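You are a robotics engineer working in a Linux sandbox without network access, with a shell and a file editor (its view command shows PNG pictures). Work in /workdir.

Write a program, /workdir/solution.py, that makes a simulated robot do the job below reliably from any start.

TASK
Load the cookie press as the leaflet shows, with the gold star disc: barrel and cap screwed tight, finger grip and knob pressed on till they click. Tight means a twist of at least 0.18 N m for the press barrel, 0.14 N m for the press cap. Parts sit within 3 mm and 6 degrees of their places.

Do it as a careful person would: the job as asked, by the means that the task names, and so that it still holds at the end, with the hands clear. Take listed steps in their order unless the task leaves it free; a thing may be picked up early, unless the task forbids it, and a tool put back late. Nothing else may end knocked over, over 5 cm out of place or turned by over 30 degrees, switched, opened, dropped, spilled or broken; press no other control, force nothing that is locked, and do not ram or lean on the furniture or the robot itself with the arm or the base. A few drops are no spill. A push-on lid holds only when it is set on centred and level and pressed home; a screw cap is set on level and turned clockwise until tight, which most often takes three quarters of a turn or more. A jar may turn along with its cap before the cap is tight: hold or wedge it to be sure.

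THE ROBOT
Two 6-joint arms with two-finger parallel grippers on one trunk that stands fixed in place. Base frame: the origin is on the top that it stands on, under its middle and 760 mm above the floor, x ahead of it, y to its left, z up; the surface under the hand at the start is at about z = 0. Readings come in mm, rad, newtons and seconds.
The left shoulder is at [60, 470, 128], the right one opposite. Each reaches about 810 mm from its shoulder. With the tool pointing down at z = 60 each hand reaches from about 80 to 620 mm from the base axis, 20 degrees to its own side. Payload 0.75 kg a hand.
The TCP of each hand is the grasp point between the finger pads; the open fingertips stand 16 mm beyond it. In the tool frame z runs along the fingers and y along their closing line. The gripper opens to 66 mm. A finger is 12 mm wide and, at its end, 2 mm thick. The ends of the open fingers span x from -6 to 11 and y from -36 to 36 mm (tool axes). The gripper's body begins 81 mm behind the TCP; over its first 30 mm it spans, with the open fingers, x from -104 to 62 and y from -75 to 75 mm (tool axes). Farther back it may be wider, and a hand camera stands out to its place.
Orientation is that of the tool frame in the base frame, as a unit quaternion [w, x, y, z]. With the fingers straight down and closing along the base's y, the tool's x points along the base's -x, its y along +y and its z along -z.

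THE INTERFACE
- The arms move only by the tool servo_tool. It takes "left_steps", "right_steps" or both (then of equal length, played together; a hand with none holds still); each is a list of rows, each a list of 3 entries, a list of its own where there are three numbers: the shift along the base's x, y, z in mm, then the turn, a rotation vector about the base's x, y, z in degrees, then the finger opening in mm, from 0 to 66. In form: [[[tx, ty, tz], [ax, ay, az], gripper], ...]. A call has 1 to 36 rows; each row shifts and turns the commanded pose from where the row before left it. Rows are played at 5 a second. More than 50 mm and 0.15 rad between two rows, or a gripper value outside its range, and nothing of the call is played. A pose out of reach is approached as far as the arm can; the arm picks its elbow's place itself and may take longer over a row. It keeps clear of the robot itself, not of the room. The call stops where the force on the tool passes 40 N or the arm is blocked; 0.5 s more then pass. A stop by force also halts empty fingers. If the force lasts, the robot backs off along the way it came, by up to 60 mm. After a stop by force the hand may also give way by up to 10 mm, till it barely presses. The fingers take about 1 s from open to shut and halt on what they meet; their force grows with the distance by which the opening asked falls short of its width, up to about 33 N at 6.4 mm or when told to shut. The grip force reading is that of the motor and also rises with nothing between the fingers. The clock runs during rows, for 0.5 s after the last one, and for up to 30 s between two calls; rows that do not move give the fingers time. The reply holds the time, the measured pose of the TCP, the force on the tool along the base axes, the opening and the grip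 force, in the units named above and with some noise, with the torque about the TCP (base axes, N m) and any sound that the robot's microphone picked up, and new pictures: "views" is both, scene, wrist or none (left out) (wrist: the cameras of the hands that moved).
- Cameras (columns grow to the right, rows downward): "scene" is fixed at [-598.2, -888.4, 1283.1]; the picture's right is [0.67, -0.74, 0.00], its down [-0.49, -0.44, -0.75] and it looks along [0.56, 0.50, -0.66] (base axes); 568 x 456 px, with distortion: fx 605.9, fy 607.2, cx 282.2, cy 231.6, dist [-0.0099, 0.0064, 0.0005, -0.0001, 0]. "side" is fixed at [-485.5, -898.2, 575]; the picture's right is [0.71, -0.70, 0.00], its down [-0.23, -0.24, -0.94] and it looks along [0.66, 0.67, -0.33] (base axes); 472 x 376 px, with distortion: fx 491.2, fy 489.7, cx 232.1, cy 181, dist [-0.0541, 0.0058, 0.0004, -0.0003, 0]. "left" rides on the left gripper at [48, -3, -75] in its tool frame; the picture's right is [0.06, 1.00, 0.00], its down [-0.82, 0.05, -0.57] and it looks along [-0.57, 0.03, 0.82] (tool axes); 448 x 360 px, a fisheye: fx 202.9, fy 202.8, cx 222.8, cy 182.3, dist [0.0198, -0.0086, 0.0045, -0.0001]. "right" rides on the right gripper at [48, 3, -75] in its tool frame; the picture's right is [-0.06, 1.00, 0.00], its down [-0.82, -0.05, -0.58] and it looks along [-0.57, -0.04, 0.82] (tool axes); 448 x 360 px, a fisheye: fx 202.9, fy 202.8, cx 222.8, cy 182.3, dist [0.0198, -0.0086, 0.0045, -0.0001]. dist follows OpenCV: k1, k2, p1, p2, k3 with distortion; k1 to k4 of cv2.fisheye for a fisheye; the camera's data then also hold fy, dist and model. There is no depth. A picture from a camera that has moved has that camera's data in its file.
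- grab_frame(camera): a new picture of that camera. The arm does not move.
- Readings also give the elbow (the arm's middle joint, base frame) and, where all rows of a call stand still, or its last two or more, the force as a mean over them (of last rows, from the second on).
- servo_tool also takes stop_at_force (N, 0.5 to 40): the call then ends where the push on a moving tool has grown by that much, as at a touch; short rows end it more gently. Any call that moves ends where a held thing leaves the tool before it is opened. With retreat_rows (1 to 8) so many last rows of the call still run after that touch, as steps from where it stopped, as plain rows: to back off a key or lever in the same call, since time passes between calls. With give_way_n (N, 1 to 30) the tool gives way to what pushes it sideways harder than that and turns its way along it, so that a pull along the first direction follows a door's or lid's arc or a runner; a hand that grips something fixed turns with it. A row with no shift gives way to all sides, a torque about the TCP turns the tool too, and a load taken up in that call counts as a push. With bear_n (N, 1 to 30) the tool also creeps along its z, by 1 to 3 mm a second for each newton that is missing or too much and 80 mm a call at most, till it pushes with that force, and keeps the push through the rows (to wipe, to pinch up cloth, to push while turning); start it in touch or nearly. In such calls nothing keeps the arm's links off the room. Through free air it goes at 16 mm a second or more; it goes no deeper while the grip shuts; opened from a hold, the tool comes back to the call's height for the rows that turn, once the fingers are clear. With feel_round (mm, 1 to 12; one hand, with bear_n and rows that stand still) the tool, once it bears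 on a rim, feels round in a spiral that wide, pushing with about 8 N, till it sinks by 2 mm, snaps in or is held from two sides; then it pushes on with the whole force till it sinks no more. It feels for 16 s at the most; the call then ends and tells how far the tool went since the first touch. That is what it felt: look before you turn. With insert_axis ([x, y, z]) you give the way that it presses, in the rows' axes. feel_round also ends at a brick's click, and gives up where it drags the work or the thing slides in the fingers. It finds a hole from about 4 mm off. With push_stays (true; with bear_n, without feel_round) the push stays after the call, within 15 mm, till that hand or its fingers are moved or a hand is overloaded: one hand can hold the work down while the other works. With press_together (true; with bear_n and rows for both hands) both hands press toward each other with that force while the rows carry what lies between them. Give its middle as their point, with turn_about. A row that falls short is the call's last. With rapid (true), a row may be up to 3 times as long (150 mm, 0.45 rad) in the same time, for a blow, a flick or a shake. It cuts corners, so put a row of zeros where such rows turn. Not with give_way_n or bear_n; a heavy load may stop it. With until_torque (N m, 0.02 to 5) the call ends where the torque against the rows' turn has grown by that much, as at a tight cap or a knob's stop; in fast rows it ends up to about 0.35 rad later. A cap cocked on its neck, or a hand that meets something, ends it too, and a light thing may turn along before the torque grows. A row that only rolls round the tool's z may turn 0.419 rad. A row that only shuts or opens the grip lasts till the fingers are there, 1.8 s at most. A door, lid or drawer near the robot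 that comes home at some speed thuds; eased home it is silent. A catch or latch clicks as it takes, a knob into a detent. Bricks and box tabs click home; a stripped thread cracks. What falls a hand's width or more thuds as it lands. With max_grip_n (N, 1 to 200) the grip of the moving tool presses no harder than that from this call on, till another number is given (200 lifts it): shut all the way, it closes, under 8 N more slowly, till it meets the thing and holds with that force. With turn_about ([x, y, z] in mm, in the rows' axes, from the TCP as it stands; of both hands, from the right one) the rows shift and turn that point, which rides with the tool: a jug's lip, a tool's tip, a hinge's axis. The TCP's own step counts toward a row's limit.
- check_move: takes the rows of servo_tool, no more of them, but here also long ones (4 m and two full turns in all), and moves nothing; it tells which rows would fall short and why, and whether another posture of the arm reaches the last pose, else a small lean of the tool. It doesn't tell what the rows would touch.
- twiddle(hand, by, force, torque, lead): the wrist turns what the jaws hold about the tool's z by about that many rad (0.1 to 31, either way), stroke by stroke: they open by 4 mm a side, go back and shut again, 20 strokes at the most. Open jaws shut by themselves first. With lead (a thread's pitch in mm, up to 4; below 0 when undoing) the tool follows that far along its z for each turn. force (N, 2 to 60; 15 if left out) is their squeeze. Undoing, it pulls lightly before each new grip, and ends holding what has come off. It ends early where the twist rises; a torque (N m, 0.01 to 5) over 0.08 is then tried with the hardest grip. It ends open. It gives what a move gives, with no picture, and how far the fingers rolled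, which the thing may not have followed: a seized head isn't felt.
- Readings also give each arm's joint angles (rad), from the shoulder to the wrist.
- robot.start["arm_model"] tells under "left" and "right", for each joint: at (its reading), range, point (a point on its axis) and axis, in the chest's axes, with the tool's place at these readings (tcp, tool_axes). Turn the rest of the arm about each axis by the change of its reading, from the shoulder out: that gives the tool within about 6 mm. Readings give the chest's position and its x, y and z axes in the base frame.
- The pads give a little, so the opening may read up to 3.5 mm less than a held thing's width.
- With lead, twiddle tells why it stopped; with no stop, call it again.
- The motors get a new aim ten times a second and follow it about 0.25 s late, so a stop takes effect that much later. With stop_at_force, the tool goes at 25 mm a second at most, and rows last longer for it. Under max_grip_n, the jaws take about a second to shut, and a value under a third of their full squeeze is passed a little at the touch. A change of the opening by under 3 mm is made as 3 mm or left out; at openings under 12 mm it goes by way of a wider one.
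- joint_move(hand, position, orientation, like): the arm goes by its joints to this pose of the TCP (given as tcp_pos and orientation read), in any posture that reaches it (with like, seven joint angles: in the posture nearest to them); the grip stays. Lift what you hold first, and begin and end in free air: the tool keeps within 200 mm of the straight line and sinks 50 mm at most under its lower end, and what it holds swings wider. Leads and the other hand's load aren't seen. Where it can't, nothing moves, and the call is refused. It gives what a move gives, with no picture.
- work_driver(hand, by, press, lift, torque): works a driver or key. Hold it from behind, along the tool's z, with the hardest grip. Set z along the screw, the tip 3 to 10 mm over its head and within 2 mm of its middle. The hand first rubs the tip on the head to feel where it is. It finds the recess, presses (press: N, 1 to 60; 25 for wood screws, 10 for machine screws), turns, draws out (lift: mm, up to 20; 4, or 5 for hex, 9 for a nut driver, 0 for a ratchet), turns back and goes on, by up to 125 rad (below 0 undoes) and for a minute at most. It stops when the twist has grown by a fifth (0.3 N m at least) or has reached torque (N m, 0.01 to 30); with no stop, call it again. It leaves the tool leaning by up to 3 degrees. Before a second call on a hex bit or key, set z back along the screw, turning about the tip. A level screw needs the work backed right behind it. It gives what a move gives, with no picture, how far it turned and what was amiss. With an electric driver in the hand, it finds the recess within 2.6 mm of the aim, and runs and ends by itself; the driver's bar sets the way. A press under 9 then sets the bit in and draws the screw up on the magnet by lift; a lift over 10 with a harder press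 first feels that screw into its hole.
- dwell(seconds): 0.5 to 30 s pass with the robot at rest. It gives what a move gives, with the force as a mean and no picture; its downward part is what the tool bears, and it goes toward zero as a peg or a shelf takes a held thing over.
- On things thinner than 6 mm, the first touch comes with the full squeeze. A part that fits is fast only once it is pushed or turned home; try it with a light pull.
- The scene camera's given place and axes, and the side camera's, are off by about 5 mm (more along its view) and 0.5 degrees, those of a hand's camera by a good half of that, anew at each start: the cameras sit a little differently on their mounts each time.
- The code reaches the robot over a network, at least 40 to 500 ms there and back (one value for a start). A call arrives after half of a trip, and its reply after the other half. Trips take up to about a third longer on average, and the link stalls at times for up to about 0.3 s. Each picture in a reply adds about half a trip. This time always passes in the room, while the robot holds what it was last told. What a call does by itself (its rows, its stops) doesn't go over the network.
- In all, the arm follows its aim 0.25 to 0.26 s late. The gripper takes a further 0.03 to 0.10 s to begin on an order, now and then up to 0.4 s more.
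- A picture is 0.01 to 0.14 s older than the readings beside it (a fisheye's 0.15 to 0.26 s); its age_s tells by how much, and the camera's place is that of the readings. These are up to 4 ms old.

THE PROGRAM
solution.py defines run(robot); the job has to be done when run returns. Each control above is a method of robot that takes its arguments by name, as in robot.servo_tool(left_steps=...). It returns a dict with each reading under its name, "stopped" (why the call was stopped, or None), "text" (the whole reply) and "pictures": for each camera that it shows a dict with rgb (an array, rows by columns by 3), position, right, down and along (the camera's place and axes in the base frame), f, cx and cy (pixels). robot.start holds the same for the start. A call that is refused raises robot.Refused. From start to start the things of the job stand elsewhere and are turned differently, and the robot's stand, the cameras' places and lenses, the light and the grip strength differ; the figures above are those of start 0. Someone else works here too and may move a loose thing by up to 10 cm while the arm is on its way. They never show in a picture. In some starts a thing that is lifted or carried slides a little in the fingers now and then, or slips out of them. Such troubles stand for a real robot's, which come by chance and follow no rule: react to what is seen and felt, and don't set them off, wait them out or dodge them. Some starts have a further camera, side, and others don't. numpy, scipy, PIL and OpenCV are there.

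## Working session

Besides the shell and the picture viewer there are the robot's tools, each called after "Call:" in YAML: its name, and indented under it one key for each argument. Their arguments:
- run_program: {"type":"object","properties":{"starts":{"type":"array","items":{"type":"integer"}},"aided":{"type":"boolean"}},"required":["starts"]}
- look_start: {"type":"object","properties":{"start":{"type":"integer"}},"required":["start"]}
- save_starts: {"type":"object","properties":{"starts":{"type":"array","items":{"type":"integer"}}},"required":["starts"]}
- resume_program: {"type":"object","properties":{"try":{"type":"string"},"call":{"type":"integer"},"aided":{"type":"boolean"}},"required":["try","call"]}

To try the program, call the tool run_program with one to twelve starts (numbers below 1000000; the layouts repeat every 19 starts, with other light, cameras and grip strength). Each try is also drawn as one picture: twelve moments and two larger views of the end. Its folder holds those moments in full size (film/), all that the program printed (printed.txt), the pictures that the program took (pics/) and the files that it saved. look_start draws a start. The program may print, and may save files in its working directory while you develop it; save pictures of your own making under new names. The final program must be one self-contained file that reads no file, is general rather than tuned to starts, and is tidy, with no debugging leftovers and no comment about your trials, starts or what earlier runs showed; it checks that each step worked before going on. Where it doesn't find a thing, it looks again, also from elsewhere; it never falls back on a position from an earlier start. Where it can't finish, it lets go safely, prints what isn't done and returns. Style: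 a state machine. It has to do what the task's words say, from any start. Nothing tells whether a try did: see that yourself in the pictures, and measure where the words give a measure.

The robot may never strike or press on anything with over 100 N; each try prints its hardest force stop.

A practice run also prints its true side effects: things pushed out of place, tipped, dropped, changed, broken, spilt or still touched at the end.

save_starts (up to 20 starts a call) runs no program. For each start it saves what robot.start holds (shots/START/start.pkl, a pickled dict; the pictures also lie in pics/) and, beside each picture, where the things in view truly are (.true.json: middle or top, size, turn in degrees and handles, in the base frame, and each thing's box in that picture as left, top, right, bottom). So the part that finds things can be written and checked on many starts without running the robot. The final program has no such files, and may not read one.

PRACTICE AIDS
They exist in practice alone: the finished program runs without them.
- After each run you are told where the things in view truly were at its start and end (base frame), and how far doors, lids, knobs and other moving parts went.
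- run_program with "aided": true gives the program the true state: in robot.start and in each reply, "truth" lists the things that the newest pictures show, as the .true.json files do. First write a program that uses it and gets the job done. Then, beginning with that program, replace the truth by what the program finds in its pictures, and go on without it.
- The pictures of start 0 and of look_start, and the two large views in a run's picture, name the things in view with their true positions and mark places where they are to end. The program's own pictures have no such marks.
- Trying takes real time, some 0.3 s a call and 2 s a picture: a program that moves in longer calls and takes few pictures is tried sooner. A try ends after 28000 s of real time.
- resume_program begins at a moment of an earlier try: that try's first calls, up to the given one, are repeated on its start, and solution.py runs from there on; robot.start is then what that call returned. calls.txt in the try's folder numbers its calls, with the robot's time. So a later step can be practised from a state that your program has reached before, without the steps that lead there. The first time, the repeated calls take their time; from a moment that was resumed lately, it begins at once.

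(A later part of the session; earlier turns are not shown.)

```bash
cd /workdir; cat src/h_job.py
```

```text
# ---------------------------------------------------------------- the job

class Job:
    """The state machine: each state's method does its work and returns the next state."""
    PATIENCE = 12                                    # setbacks in one step before the job is given up
    FIRST_VIEWS = [(210, 130, 320), (230, 60, 280), (180, 200, 320), (270, 130, 280)]
    # Hands' places over the board: along it to the left, across it toward the robot, height, and turn in degrees.
    VIEWS = {"left": [(60, 10, 300, 0), (-30, 0, 235, 0), (130, 0, 240, 0), (20, 30, 260, -30), (100, -30, 260, 20),
                      (-60, 20, 210, -20), (170, 20, 260, -20), (60, 10, 240, 0)],
             "right": [(-250, 0, 230, 60), (-200, 0, 230, 0), (-220, 30, 260, 30)]}
    RIGHT_REST = pose([270, -400, 240], tool_axes(0))

    def __init__(self, robot):
        self.link, belief = Link(robot), Belief()
        self.left, self.right = self.link.arms = [Arm(self.link, side, belief) for side in ("left", "right")]
        self.world = World(self.link.arms, belief)
        self.planner = Planner(self.world)
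        self.steps = leaflet(self.world)
        self.arm, self.grasp, self.source = self.left, None, None
        self.setbacks, self.tried, self.bracing, self.fastened = 0, [], False, False

    @property
    def step(self):
        return self.steps[0]

    def run(self, state=State.BEGIN):
        while state is not State.END:
            try:
                state = getattr(self, state.name.lower())()
            except (Trouble, ValueError) as trouble:
                print(f"Setback: {trouble}.")
                self.setbacks += self.PATIENCE // 2 if isinstance(trouble, Knock) else 1
                state = State.RECOVER if self.setbacks < 2 * self.PATIENCE else State.END
        for step in self.steps:
            print(f"Not done: the {step.part.name} isn't fitted.")

    # -- states

    def begin(self):
        """Bring the hands out of each other's way and find the board."""
        left = self.left
        self.rise(left, 370)
        self.right.glide(self.RIGHT_REST)
        left.glide(pose([200, 250, 370], tool_axes(0)))
        for place in self.FIRST_VIEWS:
            left.glide(pose(place, tool_axes(0)))
            anchor(self.world, left.picture())
            if left.anchored:
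                return State.SURVEY
        raise Trouble("the board isn't in sight")

    def survey(self):
        """Look the board over until all that is needed has been found, and confirmed from another place."""
        needed = [self.world.foot] + [step.part for step in self.steps]
        missing, pictures = needed, []
        for picture in chain(self.views(self.left), self.views(self.right)):
            pictures = pictures[-3:] + [picture]
            if len(pictures) >= 3:
                missing = [part for part in take_stock(self.world, pictures) if part in needed]
            if not missing:
                break
        if missing:
            raise Trouble(f"the {missing[0].name} isn't in sight")
        for part in needed[1:]:
            if part.lost_at is not None and part.carrier is None:
                self.inspect(part, pictures)
        if not self.right.anchored and not any(self.views(self.right)):
            raise Trouble("the right hand doesn't find the board")
        self.park(self.right)
        return State.PLAN

    def plan(self):
        """Choose how to take the next part: to fit it or, where it lies badly, to stand it elsewhere first."""
        if not self.steps or self.setbacks >= self.PATIENCE:
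            return State.FINISH
        step, planner = self.step, self.planner
        on_press = step.part in self.world.press
        if on_press and step.ending is State.DROP:
            return State.CHECK
        grasp = cheapest(planner.fitting_grasps(self.left, step))
        bother = grasp.cost + (40 if self.setbacks % 5 == 4 else -4 * self.setbacks)
        if bother > 22 and not on_press:
            self.setbacks += 1
            self.park(self.left)
            fetches = chain(*(planner.fetching_grasps(self.left, step, hold) for hold in step.balances))
            fetches = [fetch._replace(cost=fetch.cost + 15 * sum(alike(fetch, old) for old in self.tried))
                       for fetch in fetches if fetch.cost < np.inf]
            grasp = cheapest([grasp._replace(cost=bother - 15)] + fetches)
        if grasp.cost == np.inf:
            raise Trouble(f"the {step.part.name} is out of reach")
        self.arm, self.grasp = grasp.arm, grasp
        self.tried.append(grasp)
        return State.PICK

    def pick(self):
        arm, grasp, part = self.arm, self.grasp, self.step.part

        def over(height):
            return pinching(part.at(grasp.hold.height) + UP * height, grasp.picking)

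        top = part.top - part.at(grasp.hold.height)[2]
        if arm.opening != grasp.hold.opening:
            arm.grip(grasp.hold.opening)
        self.travel(arm, over(top + self.planner.HOVER))
        part.root.loosen(spread(3))
        self.expect([part])
        arm.glide(over(top + 13), 80)
        self.expect([part])
        self.sink(over, PINCH, 0.0, 7.0)
        self.look(arm)
        self.source = underside(part.shape, part.pose)
        self.take(grasp.hold)
        self.look(arm)
        if self.has_passed(self.step.gates[0]):
            self.grasp = grasp._replace(placing=grasp.picking)
            return State.FIT
        arm.glide(shifted(arm.pose, UP * 30), 80)
        self.watch_load()
        return State.CARRY if grasp.spot is None else State.STAND

    def stand(self):
        """Stand the held part on the board."""
        arm, grasp, part = self.arm, self.grasp, self.step.part

        def over(height):
            return pose(grasp.spot + UP * height - underside(part.shape, pose(axes=axes) @ part.relative), axes)

        axes = grasp.placing
        for yaws in (np.arange(-48, 49, 12) * DEG, [0]):
            axes = self.planner.righted(grasp, axes, yaws)
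            self.travel(arm, over(30))
        self.sink(over, part.relative[:3, 3], 8, 7.0, 3.0)
        self.sink(over, part.relative[:3, 3], -6, 1.5, 3.0)
        arm.grip(grasp.hold.opening)
        arm.held = None
        part.lose()
        return State.RECOVER

    def carry(self):
        """Lift the part clear of the others and bring it over the press."""
        first = self.step.gates[0]
        self.rise(self.arm, self.through(first, first.lead + 30)[2, 3])
        self.watch_load()
        if self.held_height() > self.step.hold.height + 12:
            raise Trouble(f"the {self.step.part.name} slid in the fingers")
        self.travel(self.arm, self.through(first, first.lead + 30))
        self.world.foot.loosen(spread(2))
        self.expect(self.world.press)
        return State.FIT

    def fit(self):
        if self.step.part is self.world.knob:
            self.brace()
        for gate in self.step.gates:
            if not self.has_passed(gate):
                self.thread(gate)
        return self.step.ending

    def drop(self):
        self.let_go()
        self.fastened = self.step.ending is State.DROP
        return State.CHECK

    def screw(self):
        arm, gate = self.arm, self.step.gates[-1]
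        self.sink(lambda height: self.through(gate, height), self.lead_point(gate), -20, 1.5)
        self.look(arm)
        for stroke in range(6):
            if stroke or tilt(arm.pose) < np.pi - 4 * DEG:
                self.take_again()
            self.fastened = self.turn_stroke()
            self.ease_off()
            if self.fastened:
                self.let_go()
                return State.CHECK
        raise Trouble(f"the {self.step.part.name} doesn't come tight")

    def press(self):
        """Push harder and harder until the part clicks. A bracing hand pulls up as hard."""
        arm, gate, rod_pinch = self.arm, self.step.gates[-1], self.planner.ROD_PINCH
        point = self.lead_point(gate)
        self.sink(lambda height: self.through(gate, height), point, -14, 1.5)
        pushing, pulling, force = arm.pose, self.right.pose, 5
        while force < 32 and "snap" not in self.link.heard and arm.miss(pushing, point)[2] < 11:
            force += 3
            if self.bracing:
                self.right.lean_on([pulling] * 2, rod_pinch, -force)
            arm.lean_on([pushing] * 2, point, force)
        if self.bracing:
            for share in (0.5, 0):
                arm.lean_on([pushing] * 2, point, force * share)
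                self.right.lean_on([pulling] * 2, rod_pinch, -force * share)
            self.free_rod()
            arm.glide(self.through(gate, self.step.seat - gate.height + 1), 40)
        else:
            self.ease_off()
        self.fastened = "snap" in self.link.heard
        self.let_go()
        return State.CHECK

    def check(self):
        """Make sure from close by that the part is in its place."""
        step, arm, part = self.step, self.left, self.step.part
        self.travel(arm, pinching(np.r_[part.place[:2], self.world.press_top + 25], self.grasp.placing))
        self.world.foot.loosen(spread(2))
        if not any(self.look(arm).get(part, 0) >= World.AGREED for _ in range(2)):
            part.lose()
            raise Trouble(f"the {part.name} isn't on the {step.onto.name}")
        if not self.fastened:
            raise Trouble(f"the {part.name} isn't fast")
        if part.relative[2, 3] - step.seat > (5 if step.ending is State.DROP else 3) or tilt(part.relative) > 6 * DEG:
            raise Trouble(f"the {part.name} isn't home")
        if step.ending is State.SCREW:
            self.seat(step.seat, spread(0.15, 0.2, 0.1))
        self.steps.pop(0)
        self.setbacks, self.tried, self.fastened, self.link.heard = 0, [], False, ""
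        return State.PLAN

    def recover(self):
        """Put back what is held and get the hands clear, so that the job can go on from a fresh look."""
        arm, part = self.arm, self.arm.held
        if self.bracing:
            self.free_rod()
        if part is not None:
            arm.grip(0)
            if self.has_passed(self.step.gates[-1]) or (arm.width < 3 and self.is_over_press()):
                return State.DROP
            if arm.width >= 3:
                self.watch_load()
                below = self.world.press_top if self.is_over_press() else BOARD_TOP
                self.rise(arm, arm.pose[2, 3] + below + 30 - underside(part.shape, part.pose)[2])
                self.grasp = self.grasp._replace(placing=self.grasp.picking, spot=self.source)
                return State.STAND
            arm.held = None
            part.lose()
        arm.grip(arm.opening or self.grasp.hold.opening)
        self.rise(arm, max(200, arm.pose[2, 3] + 20))
        arm.grip(66)
        if arm is self.right:
            self.park(arm)
            self.arm = self.left
        if self.setbacks >= self.PATIENCE or not self.steps:
            return State.FINISH
        return State.SURVEY if self.left.anchored else State.BEGIN

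    def finish(self):
        if self.left.anchored:
            self.park(self.left)
        return State.END

    # -- looking

    def look(self, arm):
        return self.world.absorb(arm.picture())

    def expect(self, parts):
        """Look, and make sure that these parts, which belong together, are still where they were seen."""
        agreement = self.look(self.arm)
        if max(agreement.get(part, 0) for part in parts) < World.AGREED:
            if parts[0] not in self.world.press:
                parts[0].lose()
            raise Trouble(f"the {parts[0].name} isn't where it was")

    def inspect(self, part, pictures):
        """Search for a stray part once more with a picture from close by, which tells how it lies."""
        goal = self.planner.viewpoint(self.left, part)
        if goal is not None:
            self.travel(self.left, goal)
            picture = self.left.picture()
            part.lose()
            self.world.absorb(picture)
            Search(self.world, pictures[-3:] + [picture], 30 + part.shape.height).find([part])
        if not part.known:
            raise Trouble(f"the {part.name} isn't where it seemed to be")

    def watch_load(self):
        """Make sure that the part is still in the fingers, and see how it sits there."""
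        arm = self.arm
        if arm.width < 3:
            raise Trouble(f"the {arm.held.name} fell out of the fingers")
        arm.held.loosen(spread(0.15, 0.3, 0.25))
        self.look(arm)

    def views(self, arm):
        """Look at the board from one place after another, and hand out the pictures."""
        for view in self.VIEWS[arm.side]:
            goal = self.over_board(*view)
            for _ in range(4):
                angles = arm.posture(goal)
                if angles is None or self.planner.room(arm, angles) > 30:
                    break
                goal = shifted(goal, UP * 20)
            if angles is None:
                continue
            self.travel(arm, goal)
            picture = arm.picture()
            if arm.anchored:
                self.world.absorb(picture)
            else:
                anchor(self.world, picture)
            if arm.anchored:
                yield picture
        self.park(arm)

    # -- moving

    def over_board(self, along, across, height, yaw):
        return self.world.board.pose @ pose([along, across, height], tool_axes((yaw - 90) * DEG))

    def park(self, arm):
        self.travel(arm, self.RIGHT_REST if arm is self.right else self.over_board(150, 10, 300, -20))

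    def travel(self, arm, goal):
        for angles in self.planner.route(arm, goal, np.inf if arm.held is None else 70):
            if abs(difference(arm.true_chain(angles)[0], arm.pose) / np.repeat([6, 0.05], 3)).max() > 1:
                arm.swing(angles)
                if arm.held is not None:
                    self.watch_load()

    @staticmethod
    def rise(arm, level, speed=150):
        """Lift a hand straight up to a level, or as far toward it as it reaches."""
        for height in np.arange(level - arm.pose[2, 3], 5, -10):
            if arm.posture(shifted(arm.pose, UP * height)) is not None:
                arm.glide(shifted(arm.pose, UP * height), speed)
                return

    def sink(self, over, point, end, stride, wander=1.0):
        """Feel the way down the line over(height), keeping to it. Returns whether something is in the way."""
        arm, level, stalled = self.arm, 3.0, 0.0
        for _ in range(150):
            miss = arm.miss(over(0), point)
            height = -miss[2]
            if height < end + 0.6:
                return False
            step = min(stride, height - end) * (1.0 if np.hypot(*miss[:2]) < wander else 0.2)
            arm.creep(over(height - step), point)
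            sunk = height + arm.miss(over(0), point)[2]
            stalled = max(0.0, stalled + step - 2 * sunk)
            if arm.push > level + 3 or stalled > 12:
                return True
            if sunk > 0.7 * step:
                level = max(level, (level + arm.push) / 2)
                arm.weigh()
        return True

    # -- taking and letting go

    def take(self, hold):
        arm, part = self.arm, self.step.part
        arm.grip(0, self.step.squeeze)
        if abs(arm.width - hold.width) > 4:
            raise Trouble(f"the fingers missed the {part.name}")
        relative = inverse(arm.pose) @ part.pose
        relative[1, 3] -= apply(relative, UP * hold.height)[1]
        part.put(arm.pose @ relative, spread(0.5, 0.2, 0.5, 3), arm)
        arm.held = part

    def seat(self, height, sigma):
        """Take it that the part sits at this height on the axis of what it goes onto."""
        part, onto = self.step.part, self.step.onto
        axes = turn(UP * heading((inverse(onto.pose) @ part.pose)[:3, 0]))
        part.put(onto.pose @ pose(UP * height, axes), sigma, onto)

    def release(self, opening):
        step = self.step
        left_to_go = apply(inverse(step.onto.pose), step.part.place)[2] - step.seat
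        self.arm.grip(opening)
        self.arm.held = None
        self.seat(step.seat + np.clip(left_to_go, 0, 0 if step.ending is State.DROP else 9), spread(0.8, 2.5, 1.5, 3))

    def let_go(self):
        arm, hold = self.arm, self.step.hold
        self.release(min(66, hold.width + 25))
        self.rise(arm, self.world.press_top + 37, 60)
        arm.grip(66)

    def ease_off(self):
        """Stop pressing and lift a hair, so that the fingers drag nothing along when they open."""
        arm, goal = self.arm, shifted(self.arm.pose, UP * 2.5)
        arm.lean_on([arm.pose] * 2, PINCH, 1)
        for _ in range(6):
            if arm.miss(goal, PINCH)[2] > 1:
                arm.creep(shifted(arm.pose, UP * 1.5), PINCH)
        arm.weigh()

    # -- fitting

    def held_height(self):
        return apply(inverse(self.step.part.relative), PINCH)[2]

    def lead_point(self, gate):
        return apply(self.step.part.relative, UP * gate.lead)

    def height_over(self, gate):
        return self.step.part.at(gate.lead)[2] - gate.thing.at(gate.height)[2]

    def is_over_press(self):
        return apart(self.step.part.place, self.world.foot.place) < 8

    def has_passed(self, gate):
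        return self.is_over_press() and self.height_over(gate) < -1.5

    def through(self, gate, above):
        """The tool's pose that has the held part upright and so high over the gate."""
        axes = righting(pose(axes=self.grasp.placing) @ self.step.part.relative) @ self.grasp.placing
        return pinching(gate.thing.at(gate.height) + UP * above, axes, self.lead_point(gate))

    def thread(self, gate):
        """Lower the held part through a gate; where it lands on the rim, lift it and aim a little aside."""
        arm = self.arm

        def over(height):
            return shifted(self.through(gate, height), aside)

        for attempt in range(12):
            spiral = np.sqrt(attempt) * turn(UP * 2.4 * attempt)[0]
            aside = turn(UP * heading(arm.pose[:3, 0])) @ (spiral * [0.55, 0.3, 0])    # the camera errs most in depth
            if self.height_over(gate) > 22:
                arm.glide(over(16), 60)
            self.watch_load()
            point = self.lead_point(gate)
            end = -gate.depth if gate.depth < np.inf else 2.2 - ((FINGERTIP - point) @ over(0)[2, :3]).min()
            self.sink(over, point, max(end, 0.0) + 4, 3.0, 1.5)
            self.look(arm)
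            point = self.lead_point(gate)
            if not self.sink(over, point, max(end, -4.0), 1.3, 0.6):
                self.sink(over, point, end, 4.0, 1.5)
                return
            arm.glide(over(max(end, 0.0) + 12), 40)
            self.world.foot.loosen(spread(1.5))
            arm.held.loosen(spread(0, lean=1))
        raise Trouble(f"the {arm.held.name} doesn't go onto the {gate.thing.name}")

    def turn_stroke(self):
        """Turn the held part clockwise as far as the wrist goes. Returns whether it came tight.

        The foot stands loose, so the hand presses it on the board, the harder the more it has to twist.
        """
        arm, start, needed = self.arm, self.arm.pose, self.step.torque
        point = apply(arm.held.relative, UP * self.held_height())
        centre, turned, force, felt = apply(start, point), 0.0, 10.0, [0.0] * 8
        tight = False
        while arm.angles[5] > -2.6 and not tight:
            rows = int(np.clip((arm.angles[5] + 2.7) / 0.12, 1, 5 if force == 10 else 1))
            angles = turned + 0.12 * np.arange(1, rows + 1)
            level = shifted(start, UP * (apply(arm.pose, point) - centre)[2])
            arm.lean_on([turned_about(centre, -UP * angle) @ level for angle in angles], point, force)
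            turned, felt = angles[-1], felt[1:] + [arm.twist]
            tight = sorted(felt)[-2] > needed + 0.13 or (min(felt) > needed and np.mean(felt) > needed + 0.07)
            if max(felt[-2:]) < 0.13:
                force = 10.0
            elif not 26 < arm.push < 34:
                force = min(force + np.clip((27 - arm.push) / 2, -2, 4), 30)
        return tight

    def take_again(self):
        """Open the fingers, wind the wrist back round the part and take hold again, straight from above."""
        step, arm, part = self.step, self.arm, self.step.part
        self.release(66)
        self.world.foot.loosen(spread(2))
        self.look(arm)
        place, yaw = part.at(step.hold.height), heading(-arm.pose[:3, 0])
        arm.glide(pinching(place, tool_axes(yaw)), 60)
        turns = [tool_axes(yaw + angle) for angle in np.linspace(0, 2.7 - arm.angles[5], 45)[1:]]
        path = [arm.angles]
        for axes in turns:
            path.append(arm.reach(pinching(place, axes), path[-1]))
        arm.follow(path[1:])
        self.look(arm)
        place = part.at(step.firm_hold.height)
        self.sink(lambda height: pinching(place + UP * height, turns[-1]), PINCH, 0.0, 7.0, 2.0)
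        arm.creep(pinching(place, turns[-1]), PINCH)
        self.take(step.firm_hold)

    def brace(self):
        """Hold the rod with the other hand, so that the push on the knob doesn't crush the dough."""
        left, right, planner, plunger = self.left, self.right, self.planner, self.world.plunger
        pressing = left.reach(self.through(self.step.gates[0], -12), left.angles)
        axes = planner.bracing_axes(right, left.spheres(pressing, left.width))

        def before(distance):
            back = -unit(axes[:, 2] * [1, 1, 0]) * distance
            return pinching(plunger.at(planner.ROD_HOLD.height) + back, axes, planner.ROD_PINCH)

        right.grip(40)
        self.bracing = True
        self.travel(right, before(80))
        for distance in (30, 0):
            self.look(right)
            right.glide(before(distance), 60)
        self.look(right)
        for _ in range(3):
            right.creep(before(0), planner.ROD_PINCH)
        right.grip(0, 200)
        if abs(right.width - planner.ROD_HOLD.width) > 4:
            raise Trouble("the right hand missed the rod")
        plunger.put(plunger.pose, spread(1, 1, 0.5), right)
        right.glide(shifted(right.pose, UP * 6), 30)
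        self.look(left)

    def free_rod(self):
        right, world = self.right, self.world
        right.grip(40)
        world.plunger.put(world.barrel.pose @ pose(UP * DOUGH.height), spread(0.8, 1, 1), world.barrel)
        if apart(right.pose[:3, 3], world.plunger.place) < 60:
            right.glide(shifted(right.pose, -unit(right.pose[:3, 2] * [1, 1, 0]) * 80), 80)
        self.bracing = False
        self.park(right)
        right.grip(66)


def run(robot):
    Job(robot).run()
```

```bash
cd /workdir; cat src/g_plan.py
```

```text
# ---------------------------------------------------------------- the leaflet

State = Enum("State", "BEGIN SURVEY PLAN PICK STAND CARRY FIT DROP SCREW PRESS CHECK RECOVER FINISH END")

# Where a part is pinched: the height on it, its width there, and how wide the fingers come up to it.
Hold = namedtuple("Hold", "height width opening", defaults=(66,))

# An opening on the way home: the height lead on the held part has to pass a height on another thing by some depth.
Gate = namedtuple("Gate", "thing height lead depth")

# One picture of the leaflet: the part ends at the height seat on what takes it. It is carried by hold with the
# fingers leaning by no more than lean degrees, stood up by one of the balances, and screwed by firm_hold up to torque.
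Step = namedtuple("Step", "part onto seat ending hold balances lean gates squeeze torque firm_hold",
                  defaults=(200, None, None))


def leaflet(world):
    foot, barrel, plunger, cap = world.foot, world.barrel, world.plunger, world.cap

    def top_of(thing, depth, lead=0):
        return Gate(thing, thing.shape.height, lead, depth)

    return [
        Step(world.star, foot, 12, State.DROP, Hold(2, 49), [Hold(2, 49)], 20,
             [top_of(foot, np.inf)], squeeze=20),
        Step(barrel, foot, 14, State.SCREW, Hold(58, 50), [Hold(76, 50), Hold(45, 50)], 0,
             [top_of(foot, 2.5)], torque=0.18, firm_hold=Hold(34, 50)),
        Step(world.dough, barrel, 0, State.DROP, Hold(60, 38), [Hold(50, 38)], 10,
             [top_of(barrel, np.inf)], squeeze=6),
        Step(plunger, barrel, 78, State.DROP, Hold(70, 9), [Hold(72, 9, 36), Hold(48, 9, 36)], 40,
             [top_of(barrel, 34)]),
        Step(cap, barrel, 103, State.SCREW, Hold(23, 21), [Hold(9, 57)], 30,
             [top_of(plunger, 30, lead=15), top_of(barrel, 2.5)], torque=0.14, firm_hold=Hold(23, 21)),
        Step(world.grip, cap, 16, State.PRESS, Hold(7, 32), [Hold(6, 32, 56)], 20,
             [top_of(plunger, 15), top_of(cap, 3)]),
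        Step(world.knob, plunger, 96, State.PRESS, Hold(23, 35), [Hold(22, 35, 60)], 40,
             [top_of(plunger, 3)]),
    ]


# ---------------------------------------------------------------- planning

Stop = namedtuple("Stop", "angles place room")
Choice = namedtuple("Choice", "cost axes")

# How an arm takes a part, with the tool's axes for picking it and for placing it, on a spot or else on the press.
Grasp = namedtuple("Grasp", "cost arm hold picking placing spot", defaults=(None,))


def pinching(place, axes, point=PINCH):
    """The pose of a tool that has this point of it at the place."""
    return pose(place, axes) @ pose(-point)


def cheapest(choices):
    return min(choices, key=lambda choice: choice.cost, default=Choice(np.inf, None))


def alike(grasp, other):
    return grasp.arm is other.arm and np.linalg.norm(turn_of(grasp.picking.T @ other.picking)) < 25 * DEG


def underside(shape, where):
    """The point under a part's middle, level with its lowest corner."""
    corners = apply(where, shape.corners)
    return np.r_[apply(where, UP * shape.height / 2)[:2], corners[:, 2].min()]


def skin(shape, where):
    """Small spheres that stand for a part."""
    points = rings(*((radius, height) for radius, *ends in shape.hull for height in np.linspace(*ends, 3)))
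    points = apply(where, np.vstack([points, points[:12] / 2]))
    return np.c_[points, np.full(len(points), 2.0)]


def gap_between(spheres, others):
    return (np.linalg.norm(spheres[:, None, :3] - others[:, :3], axis=2) - spheres[:, 3:] - others[:, 3]).min()


def shortfall(value, wanted, scale):
    return (max(wanted - value, 0) / scale) ** 2


class Planner:
    """Chooses grasps, poses and ways that keep a hand clear of the parts and over the board."""
    ROOM = 20.0
    HOVER = 35.0                                     # of the fingers over a part that they are about to take
    SHOULDER_LIFT = np.array([0, -1, 0, 0, 0, 0])    # raises the hand even at the end of its reach
    YAWS = np.arange(0, 360, 12) * DEG
    ROD_PINCH = np.array([2.0, 0.0, 3.0])
    ROD_HOLD = Hold(72, 9)

    def __init__(self, world):
        self.world = world

    # -- room

    def clearance(self, spheres, ignored=()):
        """The least gap between the spheres and the parts that stand about."""
        gaps = [100.0]
        for part in self.world.known_parts:
            if part not in ignored:
                local = apply(inverse(part.pose), spheres[:, :3])
                radius, bottom, top = part.shape.hull.T[:, :, None]
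                across = np.maximum(np.hypot(local[:, 0], local[:, 1]) - radius, 0)
                along = np.maximum(np.maximum(bottom - local[:, 2], local[:, 2] - top), 0)
                gaps.append((np.hypot(across, along) - spheres[:, 3]).min())
        return min(gaps)

    def elbow_room(self, arm, spheres):
        """The least gap between an arm's spheres and the rest of the robot."""
        others = [other.spheres(other.angles, other.width) for other in self.world.arms if other is not arm]
        return gap_between(spheres, np.vstack(others + [TRUNK])) - 15

    def room(self, arm, angles):
        """The clearance of the arm and its load in a posture."""
        spheres = arm.spheres(angles, arm.width)
        if arm.held is not None:
            spheres = np.vstack([spheres, skin(arm.held.shape, arm.true_chain(angles)[0] @ arm.held.relative)])
        return min(self.clearance(spheres, [arm.held]), self.elbow_room(arm, spheres),
                   (spheres[:, 2] - spheres[:, 3]).min() - BOARD_TOP)

    def overhang(self, goal):
        """How far the hand stands out over the board's edge, where other things may stand."""
        spheres = hand_spheres(66)
        local = apply(inverse(self.world.board.pose) @ goal, spheres[:, :3])
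        return ((abs(local[:, :2]) - BOARD_HALF).max(1) + spheres[:, 3]).max()

    # -- poses and grasps

    def cost(self, arm, goal, rise, ignored, opening=66, roll=0.0):
        """How awkward it is to come straight down on the goal from so much higher."""
        low = arm.posture(goal)
        high = None if low is None else arm.posture(shifted(goal, UP * rise))
        if high is None:
            return np.inf
        gap = np.inf
        for angles in (low, (low + high) / 2, high, high + 0.04 * self.SHOULDER_LIFT):
            spheres = arm.spheres(angles, opening)
            body = spheres[FINGER_SPHERES:]
            gap = min(gap, self.clearance(spheres, ignored), self.elbow_room(arm, spheres),
                      (body[:, 2] - body[:, 3]).min() - BOARD_TOP)
            if gap < 2:
                return np.inf
        return (shortfall(gap, 22, 4) + shortfall(15, self.overhang(goal), 15) + shortfall(low[2], 0.9, 0.2) +
                shortfall(high[2], 0.9, 0.2) + 0.3 * (high[5] - roll) ** 2 + 2 * high[3] ** 2)

    def best_axes(self, arm, place, top, offers, ignored, **manner):
        """The best of the offered axes for a tool that comes down to a place from the height top."""
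        return cheapest(Choice(self.cost(arm, pinching(place, axes), top - place[2], ignored, **manner), axes)
                        for axes in offers)

    def best_pick(self, arm, part, where, hold, lean, swing):
        """The best axes for pinching a part so that the fingers have this lean after a swing toward upright."""
        if 5 * DEG < tilt(where) < 175 * DEG:
            ways = [(heading(where[:3, 2] * side), side) for side in (-1, 1)]
        else:
            along_wings = heading(where[:3, 0]) + np.array([-15, 0, 15, 165, 180, 195]) * DEG
            ways = product(along_wings if part.shape is GRIP else self.YAWS, (-1, 1) if swing > 1 else (0,))
        return self.best_axes(arm, apply(where, UP * hold.height),
                              apply(where, part.shape.corners)[:, 2].max() + self.HOVER,
                              [tool_axes(yaw, lean - swing * side) for yaw, side in ways],
                              self.world.press if part in self.world.press else [part], opening=hold.opening)

    def viewpoint(self, arm, part):
        """A pose of the hand close over a part, clear of it whichever way up it is, or None."""
        offers = [tool_axes(yaw, lean * DEG) for yaw in self.YAWS[::2] for lean in (0, 25, 50)]
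        for rise in (45, 95):
            place = np.r_[underside(part.shape, part.pose)[:2], BOARD_TOP + part.shape.height + rise]
            choice = self.best_axes(arm, place, place[2] + 10, offers, [])
            if choice.cost < np.inf:
                return pinching(place, choice.axes)
        return None

    def fitting_grasps(self, arm, step):
        """Ways to take the part and fit it without letting go."""
        part, first, last = step.part, step.gates[0], step.gates[-1]
        low = last.thing.at(last.height - last.lead + max(step.hold.height - last.depth, 0))
        top = first.thing.at(first.height + step.hold.height + 30)[2]
        for lean in np.arange(0, step.lean + 1, 10) * DEG if tilt(part.pose) < 35 * DEG else ():
            pick = self.best_pick(arm, part, part.pose, step.hold, lean, tilt(part.pose))
            if pick.cost < np.inf:
                fit = self.best_axes(arm, low, top, [tool_axes(yaw, lean) for yaw in self.YAWS], self.world.press,
                                     roll=2.7 * (step.ending is State.SCREW and lean == 0))
                yield Grasp(pick.cost + fit.cost + (lean / (15 * DEG)) ** 2, arm, step.hold, pick.axes, fit.axes)

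    def fetching_grasps(self, fitter, step, hold):
        """Ways to stand a part where the fitting arm can take it, or to lay it more handily first."""
        part, spots = step.part, self.free_spots(step.part)
        swing = min(tilt(part.pose), 100 * DEG)
        places = spots + UP * (hold.height if tilt(part.pose) < 120 * DEG else part.shape.radius)
        onward = [cheapest(self.best_pick(fitter, part, pose(spot), step.hold, lean * DEG, 0)
                           for lean in (0, step.lean / 2)).cost + apart(spot, part.place) / 50 for spot in spots]
        stands = []
        for arm, lean in product(self.world.arms, np.arange(-50, 91, 10) * DEG):
            offers = [tool_axes(yaw, lean) for yaw in self.YAWS[::2] if abs(abs(lean) - swing) < 65 * DEG]
            choices = [self.best_axes(arm, place, place[2] + 70, offers, [part], opening=hold.opening)
                       for place in places]
            costs = np.add([choice.cost for choice in choices], onward)
            if costs.min() < np.inf:
                stands.append((arm, lean, spots[costs.argmin()], choices[costs.argmin()]._replace(cost=costs.min())))

        def standing_grasps(where):
            for arm, lean, spot, stand in stands:
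                pick = self.best_pick(arm, part, where, hold, lean, swing)
                yield Grasp(pick.cost + stand.cost, arm, hold, pick.axes, stand.axes, spot)

        yield from standing_grasps(part.pose)
        for grasp, where in self.laying_grasps(part, hold, spots) if 35 * DEG < tilt(part.pose) < 175 * DEG else ():
            yield grasp._replace(cost=grasp.cost + 10 + cheapest(standing_grasps(where)).cost)

    def laying_grasps(self, part, hold, spots):
        """Ways to lay a lying part down elsewhere, each with the pose that it then has."""
        under = underside(part.shape, part.pose)
        for arm in self.world.arms:
            pick = cheapest(self.best_pick(arm, part, part.pose, hold, lean * DEG, 0) for lean in range(-30, 46, 15))
            for spot, yaw in product(spots, self.YAWS[::3]) if pick.cost < np.inf else ():
                move = pose(spot, turn(UP * yaw)) @ pose(-under)
                place = apply(move, part.at(hold.height))
                lay = self.best_axes(arm, place, place[2] + 70, [move[:3, :3] @ pick.axes], [part],
                                     opening=hold.opening)
                if lay.cost < np.inf and self.clearance(skin(part.shape, move @ part.pose), [part]) > 10:
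                    yield Grasp(pick.cost + lay.cost, arm, hold, pick.axes, lay.axes, spot), move @ part.pose

    def righted(self, grasp, axes, yaws):
        """Axes like these, turned by one of the yaws, that have a nearly upright load truly upright."""
        part, place = grasp.arm.held, grasp.spot + UP * grasp.hold.height
        load = pose(axes=axes) @ part.relative
        offers = [turn(UP * yaw) @ righting(load) @ axes for yaw in yaws if tilt(load) < 25 * DEG]
        choice = self.best_axes(grasp.arm, place, place[2] + 35, offers, [part], opening=grasp.hold.opening)
        return choice.axes if choice.cost < np.inf else axes

    def free_spots(self, part):
        """A few spots on the board with the most room round them, rather near its middle."""
        grid = np.array([(along, across, BOARD_TOP) for along in range(-180, 181, 20) for across in range(-70, 71, 20)])
        spots = apply(self.world.board.pose, grid)
        needs = np.array([(0, 0, 0, 0), (0, 0, 130, 40)])
        merit = np.array([min(self.clearance(needs + np.r_[spot, 0], [part]), 70) for spot in spots])
        merit -= 0.1 * np.linalg.norm(grid[:, :2], axis=1)
        for stand in self.world.disc_stands:
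            merit -= np.maximum(70 - np.linalg.norm(spots - stand, axis=1), 0)
        chosen = []
        for _ in range(5):
            chosen.append(spots[merit.argmax()])
            merit[np.linalg.norm(spots - chosen[-1], axis=1) < 50] = -np.inf
        return np.array(chosen)

    def bracing_axes(self, arm, other_hand):
        """The tool's axes for reaching the plunger's rod from the side, under the spheres of the other hand."""
        def cost(axes):
            goal = pinching(self.world.plunger.at(self.ROD_HOLD.height), axes, self.ROD_PINCH)
            angles = arm.posture(goal)
            if angles is None:
                return np.inf
            return (shortfall(gap_between(arm.spheres(angles, 40), other_hand), 27, 4) +
                    shortfall(angles[4], 0.8, 0.2) + shortfall(15, self.overhang(goal), 15))

        return min((tool_axes(yaw * DEG, lean * DEG) for yaw in range(30, 160, 8) for lean in (52, 60, 68)), key=cost)

    # -- ways

    def hazard(self, arm, start, end):
        """The detour that it is worth to avoid the straight way between two stops, for passing close to things."""
        count = int(np.linalg.norm(end.place - start.place) / 12 + abs(end.angles - start.angles).max() / 0.15) + 3
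        total = 0.0
        for angles in arm.line(start.angles, end.angles, np.linspace(0, 1, count)[1:-1]):
            room = self.room(arm, angles)
            if room < min(start.room, end.room, 12) - 3:
                return np.inf
            total += shortfall(room, self.ROOM, 0.6)
        return total

    def stops(self, arm, goal):
        """The start, the goal, and free places above and around both."""
        start, ends = arm.pose, [arm.angles, arm.posture(goal)]
        if ends[1] is None:
            raise Trouble(f"the {arm.side} hand can't reach its goal")
        poses = [shifted(end, UP * rise) for end in (start, goal) for rise in range(25, 260, 25)]
        poses += [shifted(end, by) for end, other in ((start, goal), (goal, start))
                  for by in rings((85, 0), (85, other[2, 3] - end[2, 3]), (60, 60))]
        farthest = max(self.overhang(start), self.overhang(goal), 15) + 1
        postures = ends + [arm.posture(p) for p in poses if self.overhang(p) < farthest]
        postures += [end + lift * self.SHOULDER_LIFT for end in ends for lift in (0.1, 0.2, 0.3, 0.4)]
        stops = [Stop(angles, arm.true_chain(angles)[0][:3, 3], self.room(arm, angles))
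                 for angles in postures if angles is not None]
        return stops[:2] + [stop for stop in stops[2:] if stop.room > self.ROOM]

    def route(self, arm, goal, longest_leg):
        """Postures along the best free way to the goal. A leg's hazard is worked out once it looks promising."""
        stops = self.stops(arm, goal)
        places = np.array([stop.place for stop in stops])
        lengths = np.linalg.norm(places[:, None] - places, axis=2)
        queue, reached = [(lengths[0, 1], True, [0])], set()
        while queue and queue[0][0] < np.inf:
            cost, weighed, way = heappop(queue)
            last = way[-1]
            if last in reached:
                continue
            if not weighed:
                heappush(queue, (cost + self.hazard(arm, stops[way[-2]], stops[last]), True, way))
            elif last == 1:
                legs = [(stops[a].angles, stops[b].angles, np.linspace(0, 1, int(lengths[a, b] / longest_leg) + 2)[1:])
                        for a, b in zip(way, way[1:])]
                return [angles for leg in legs for angles in arm.line(*leg)]
            else:
                reached.add(last)
                for stop, detour in enumerate(lengths[last] + lengths[1] - lengths[last, 1] + 30):
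                    heappush(queue, (cost + detour, False, way + [stop]))
        raise Trouble(f"the {arm.side} hand finds no free way")
```

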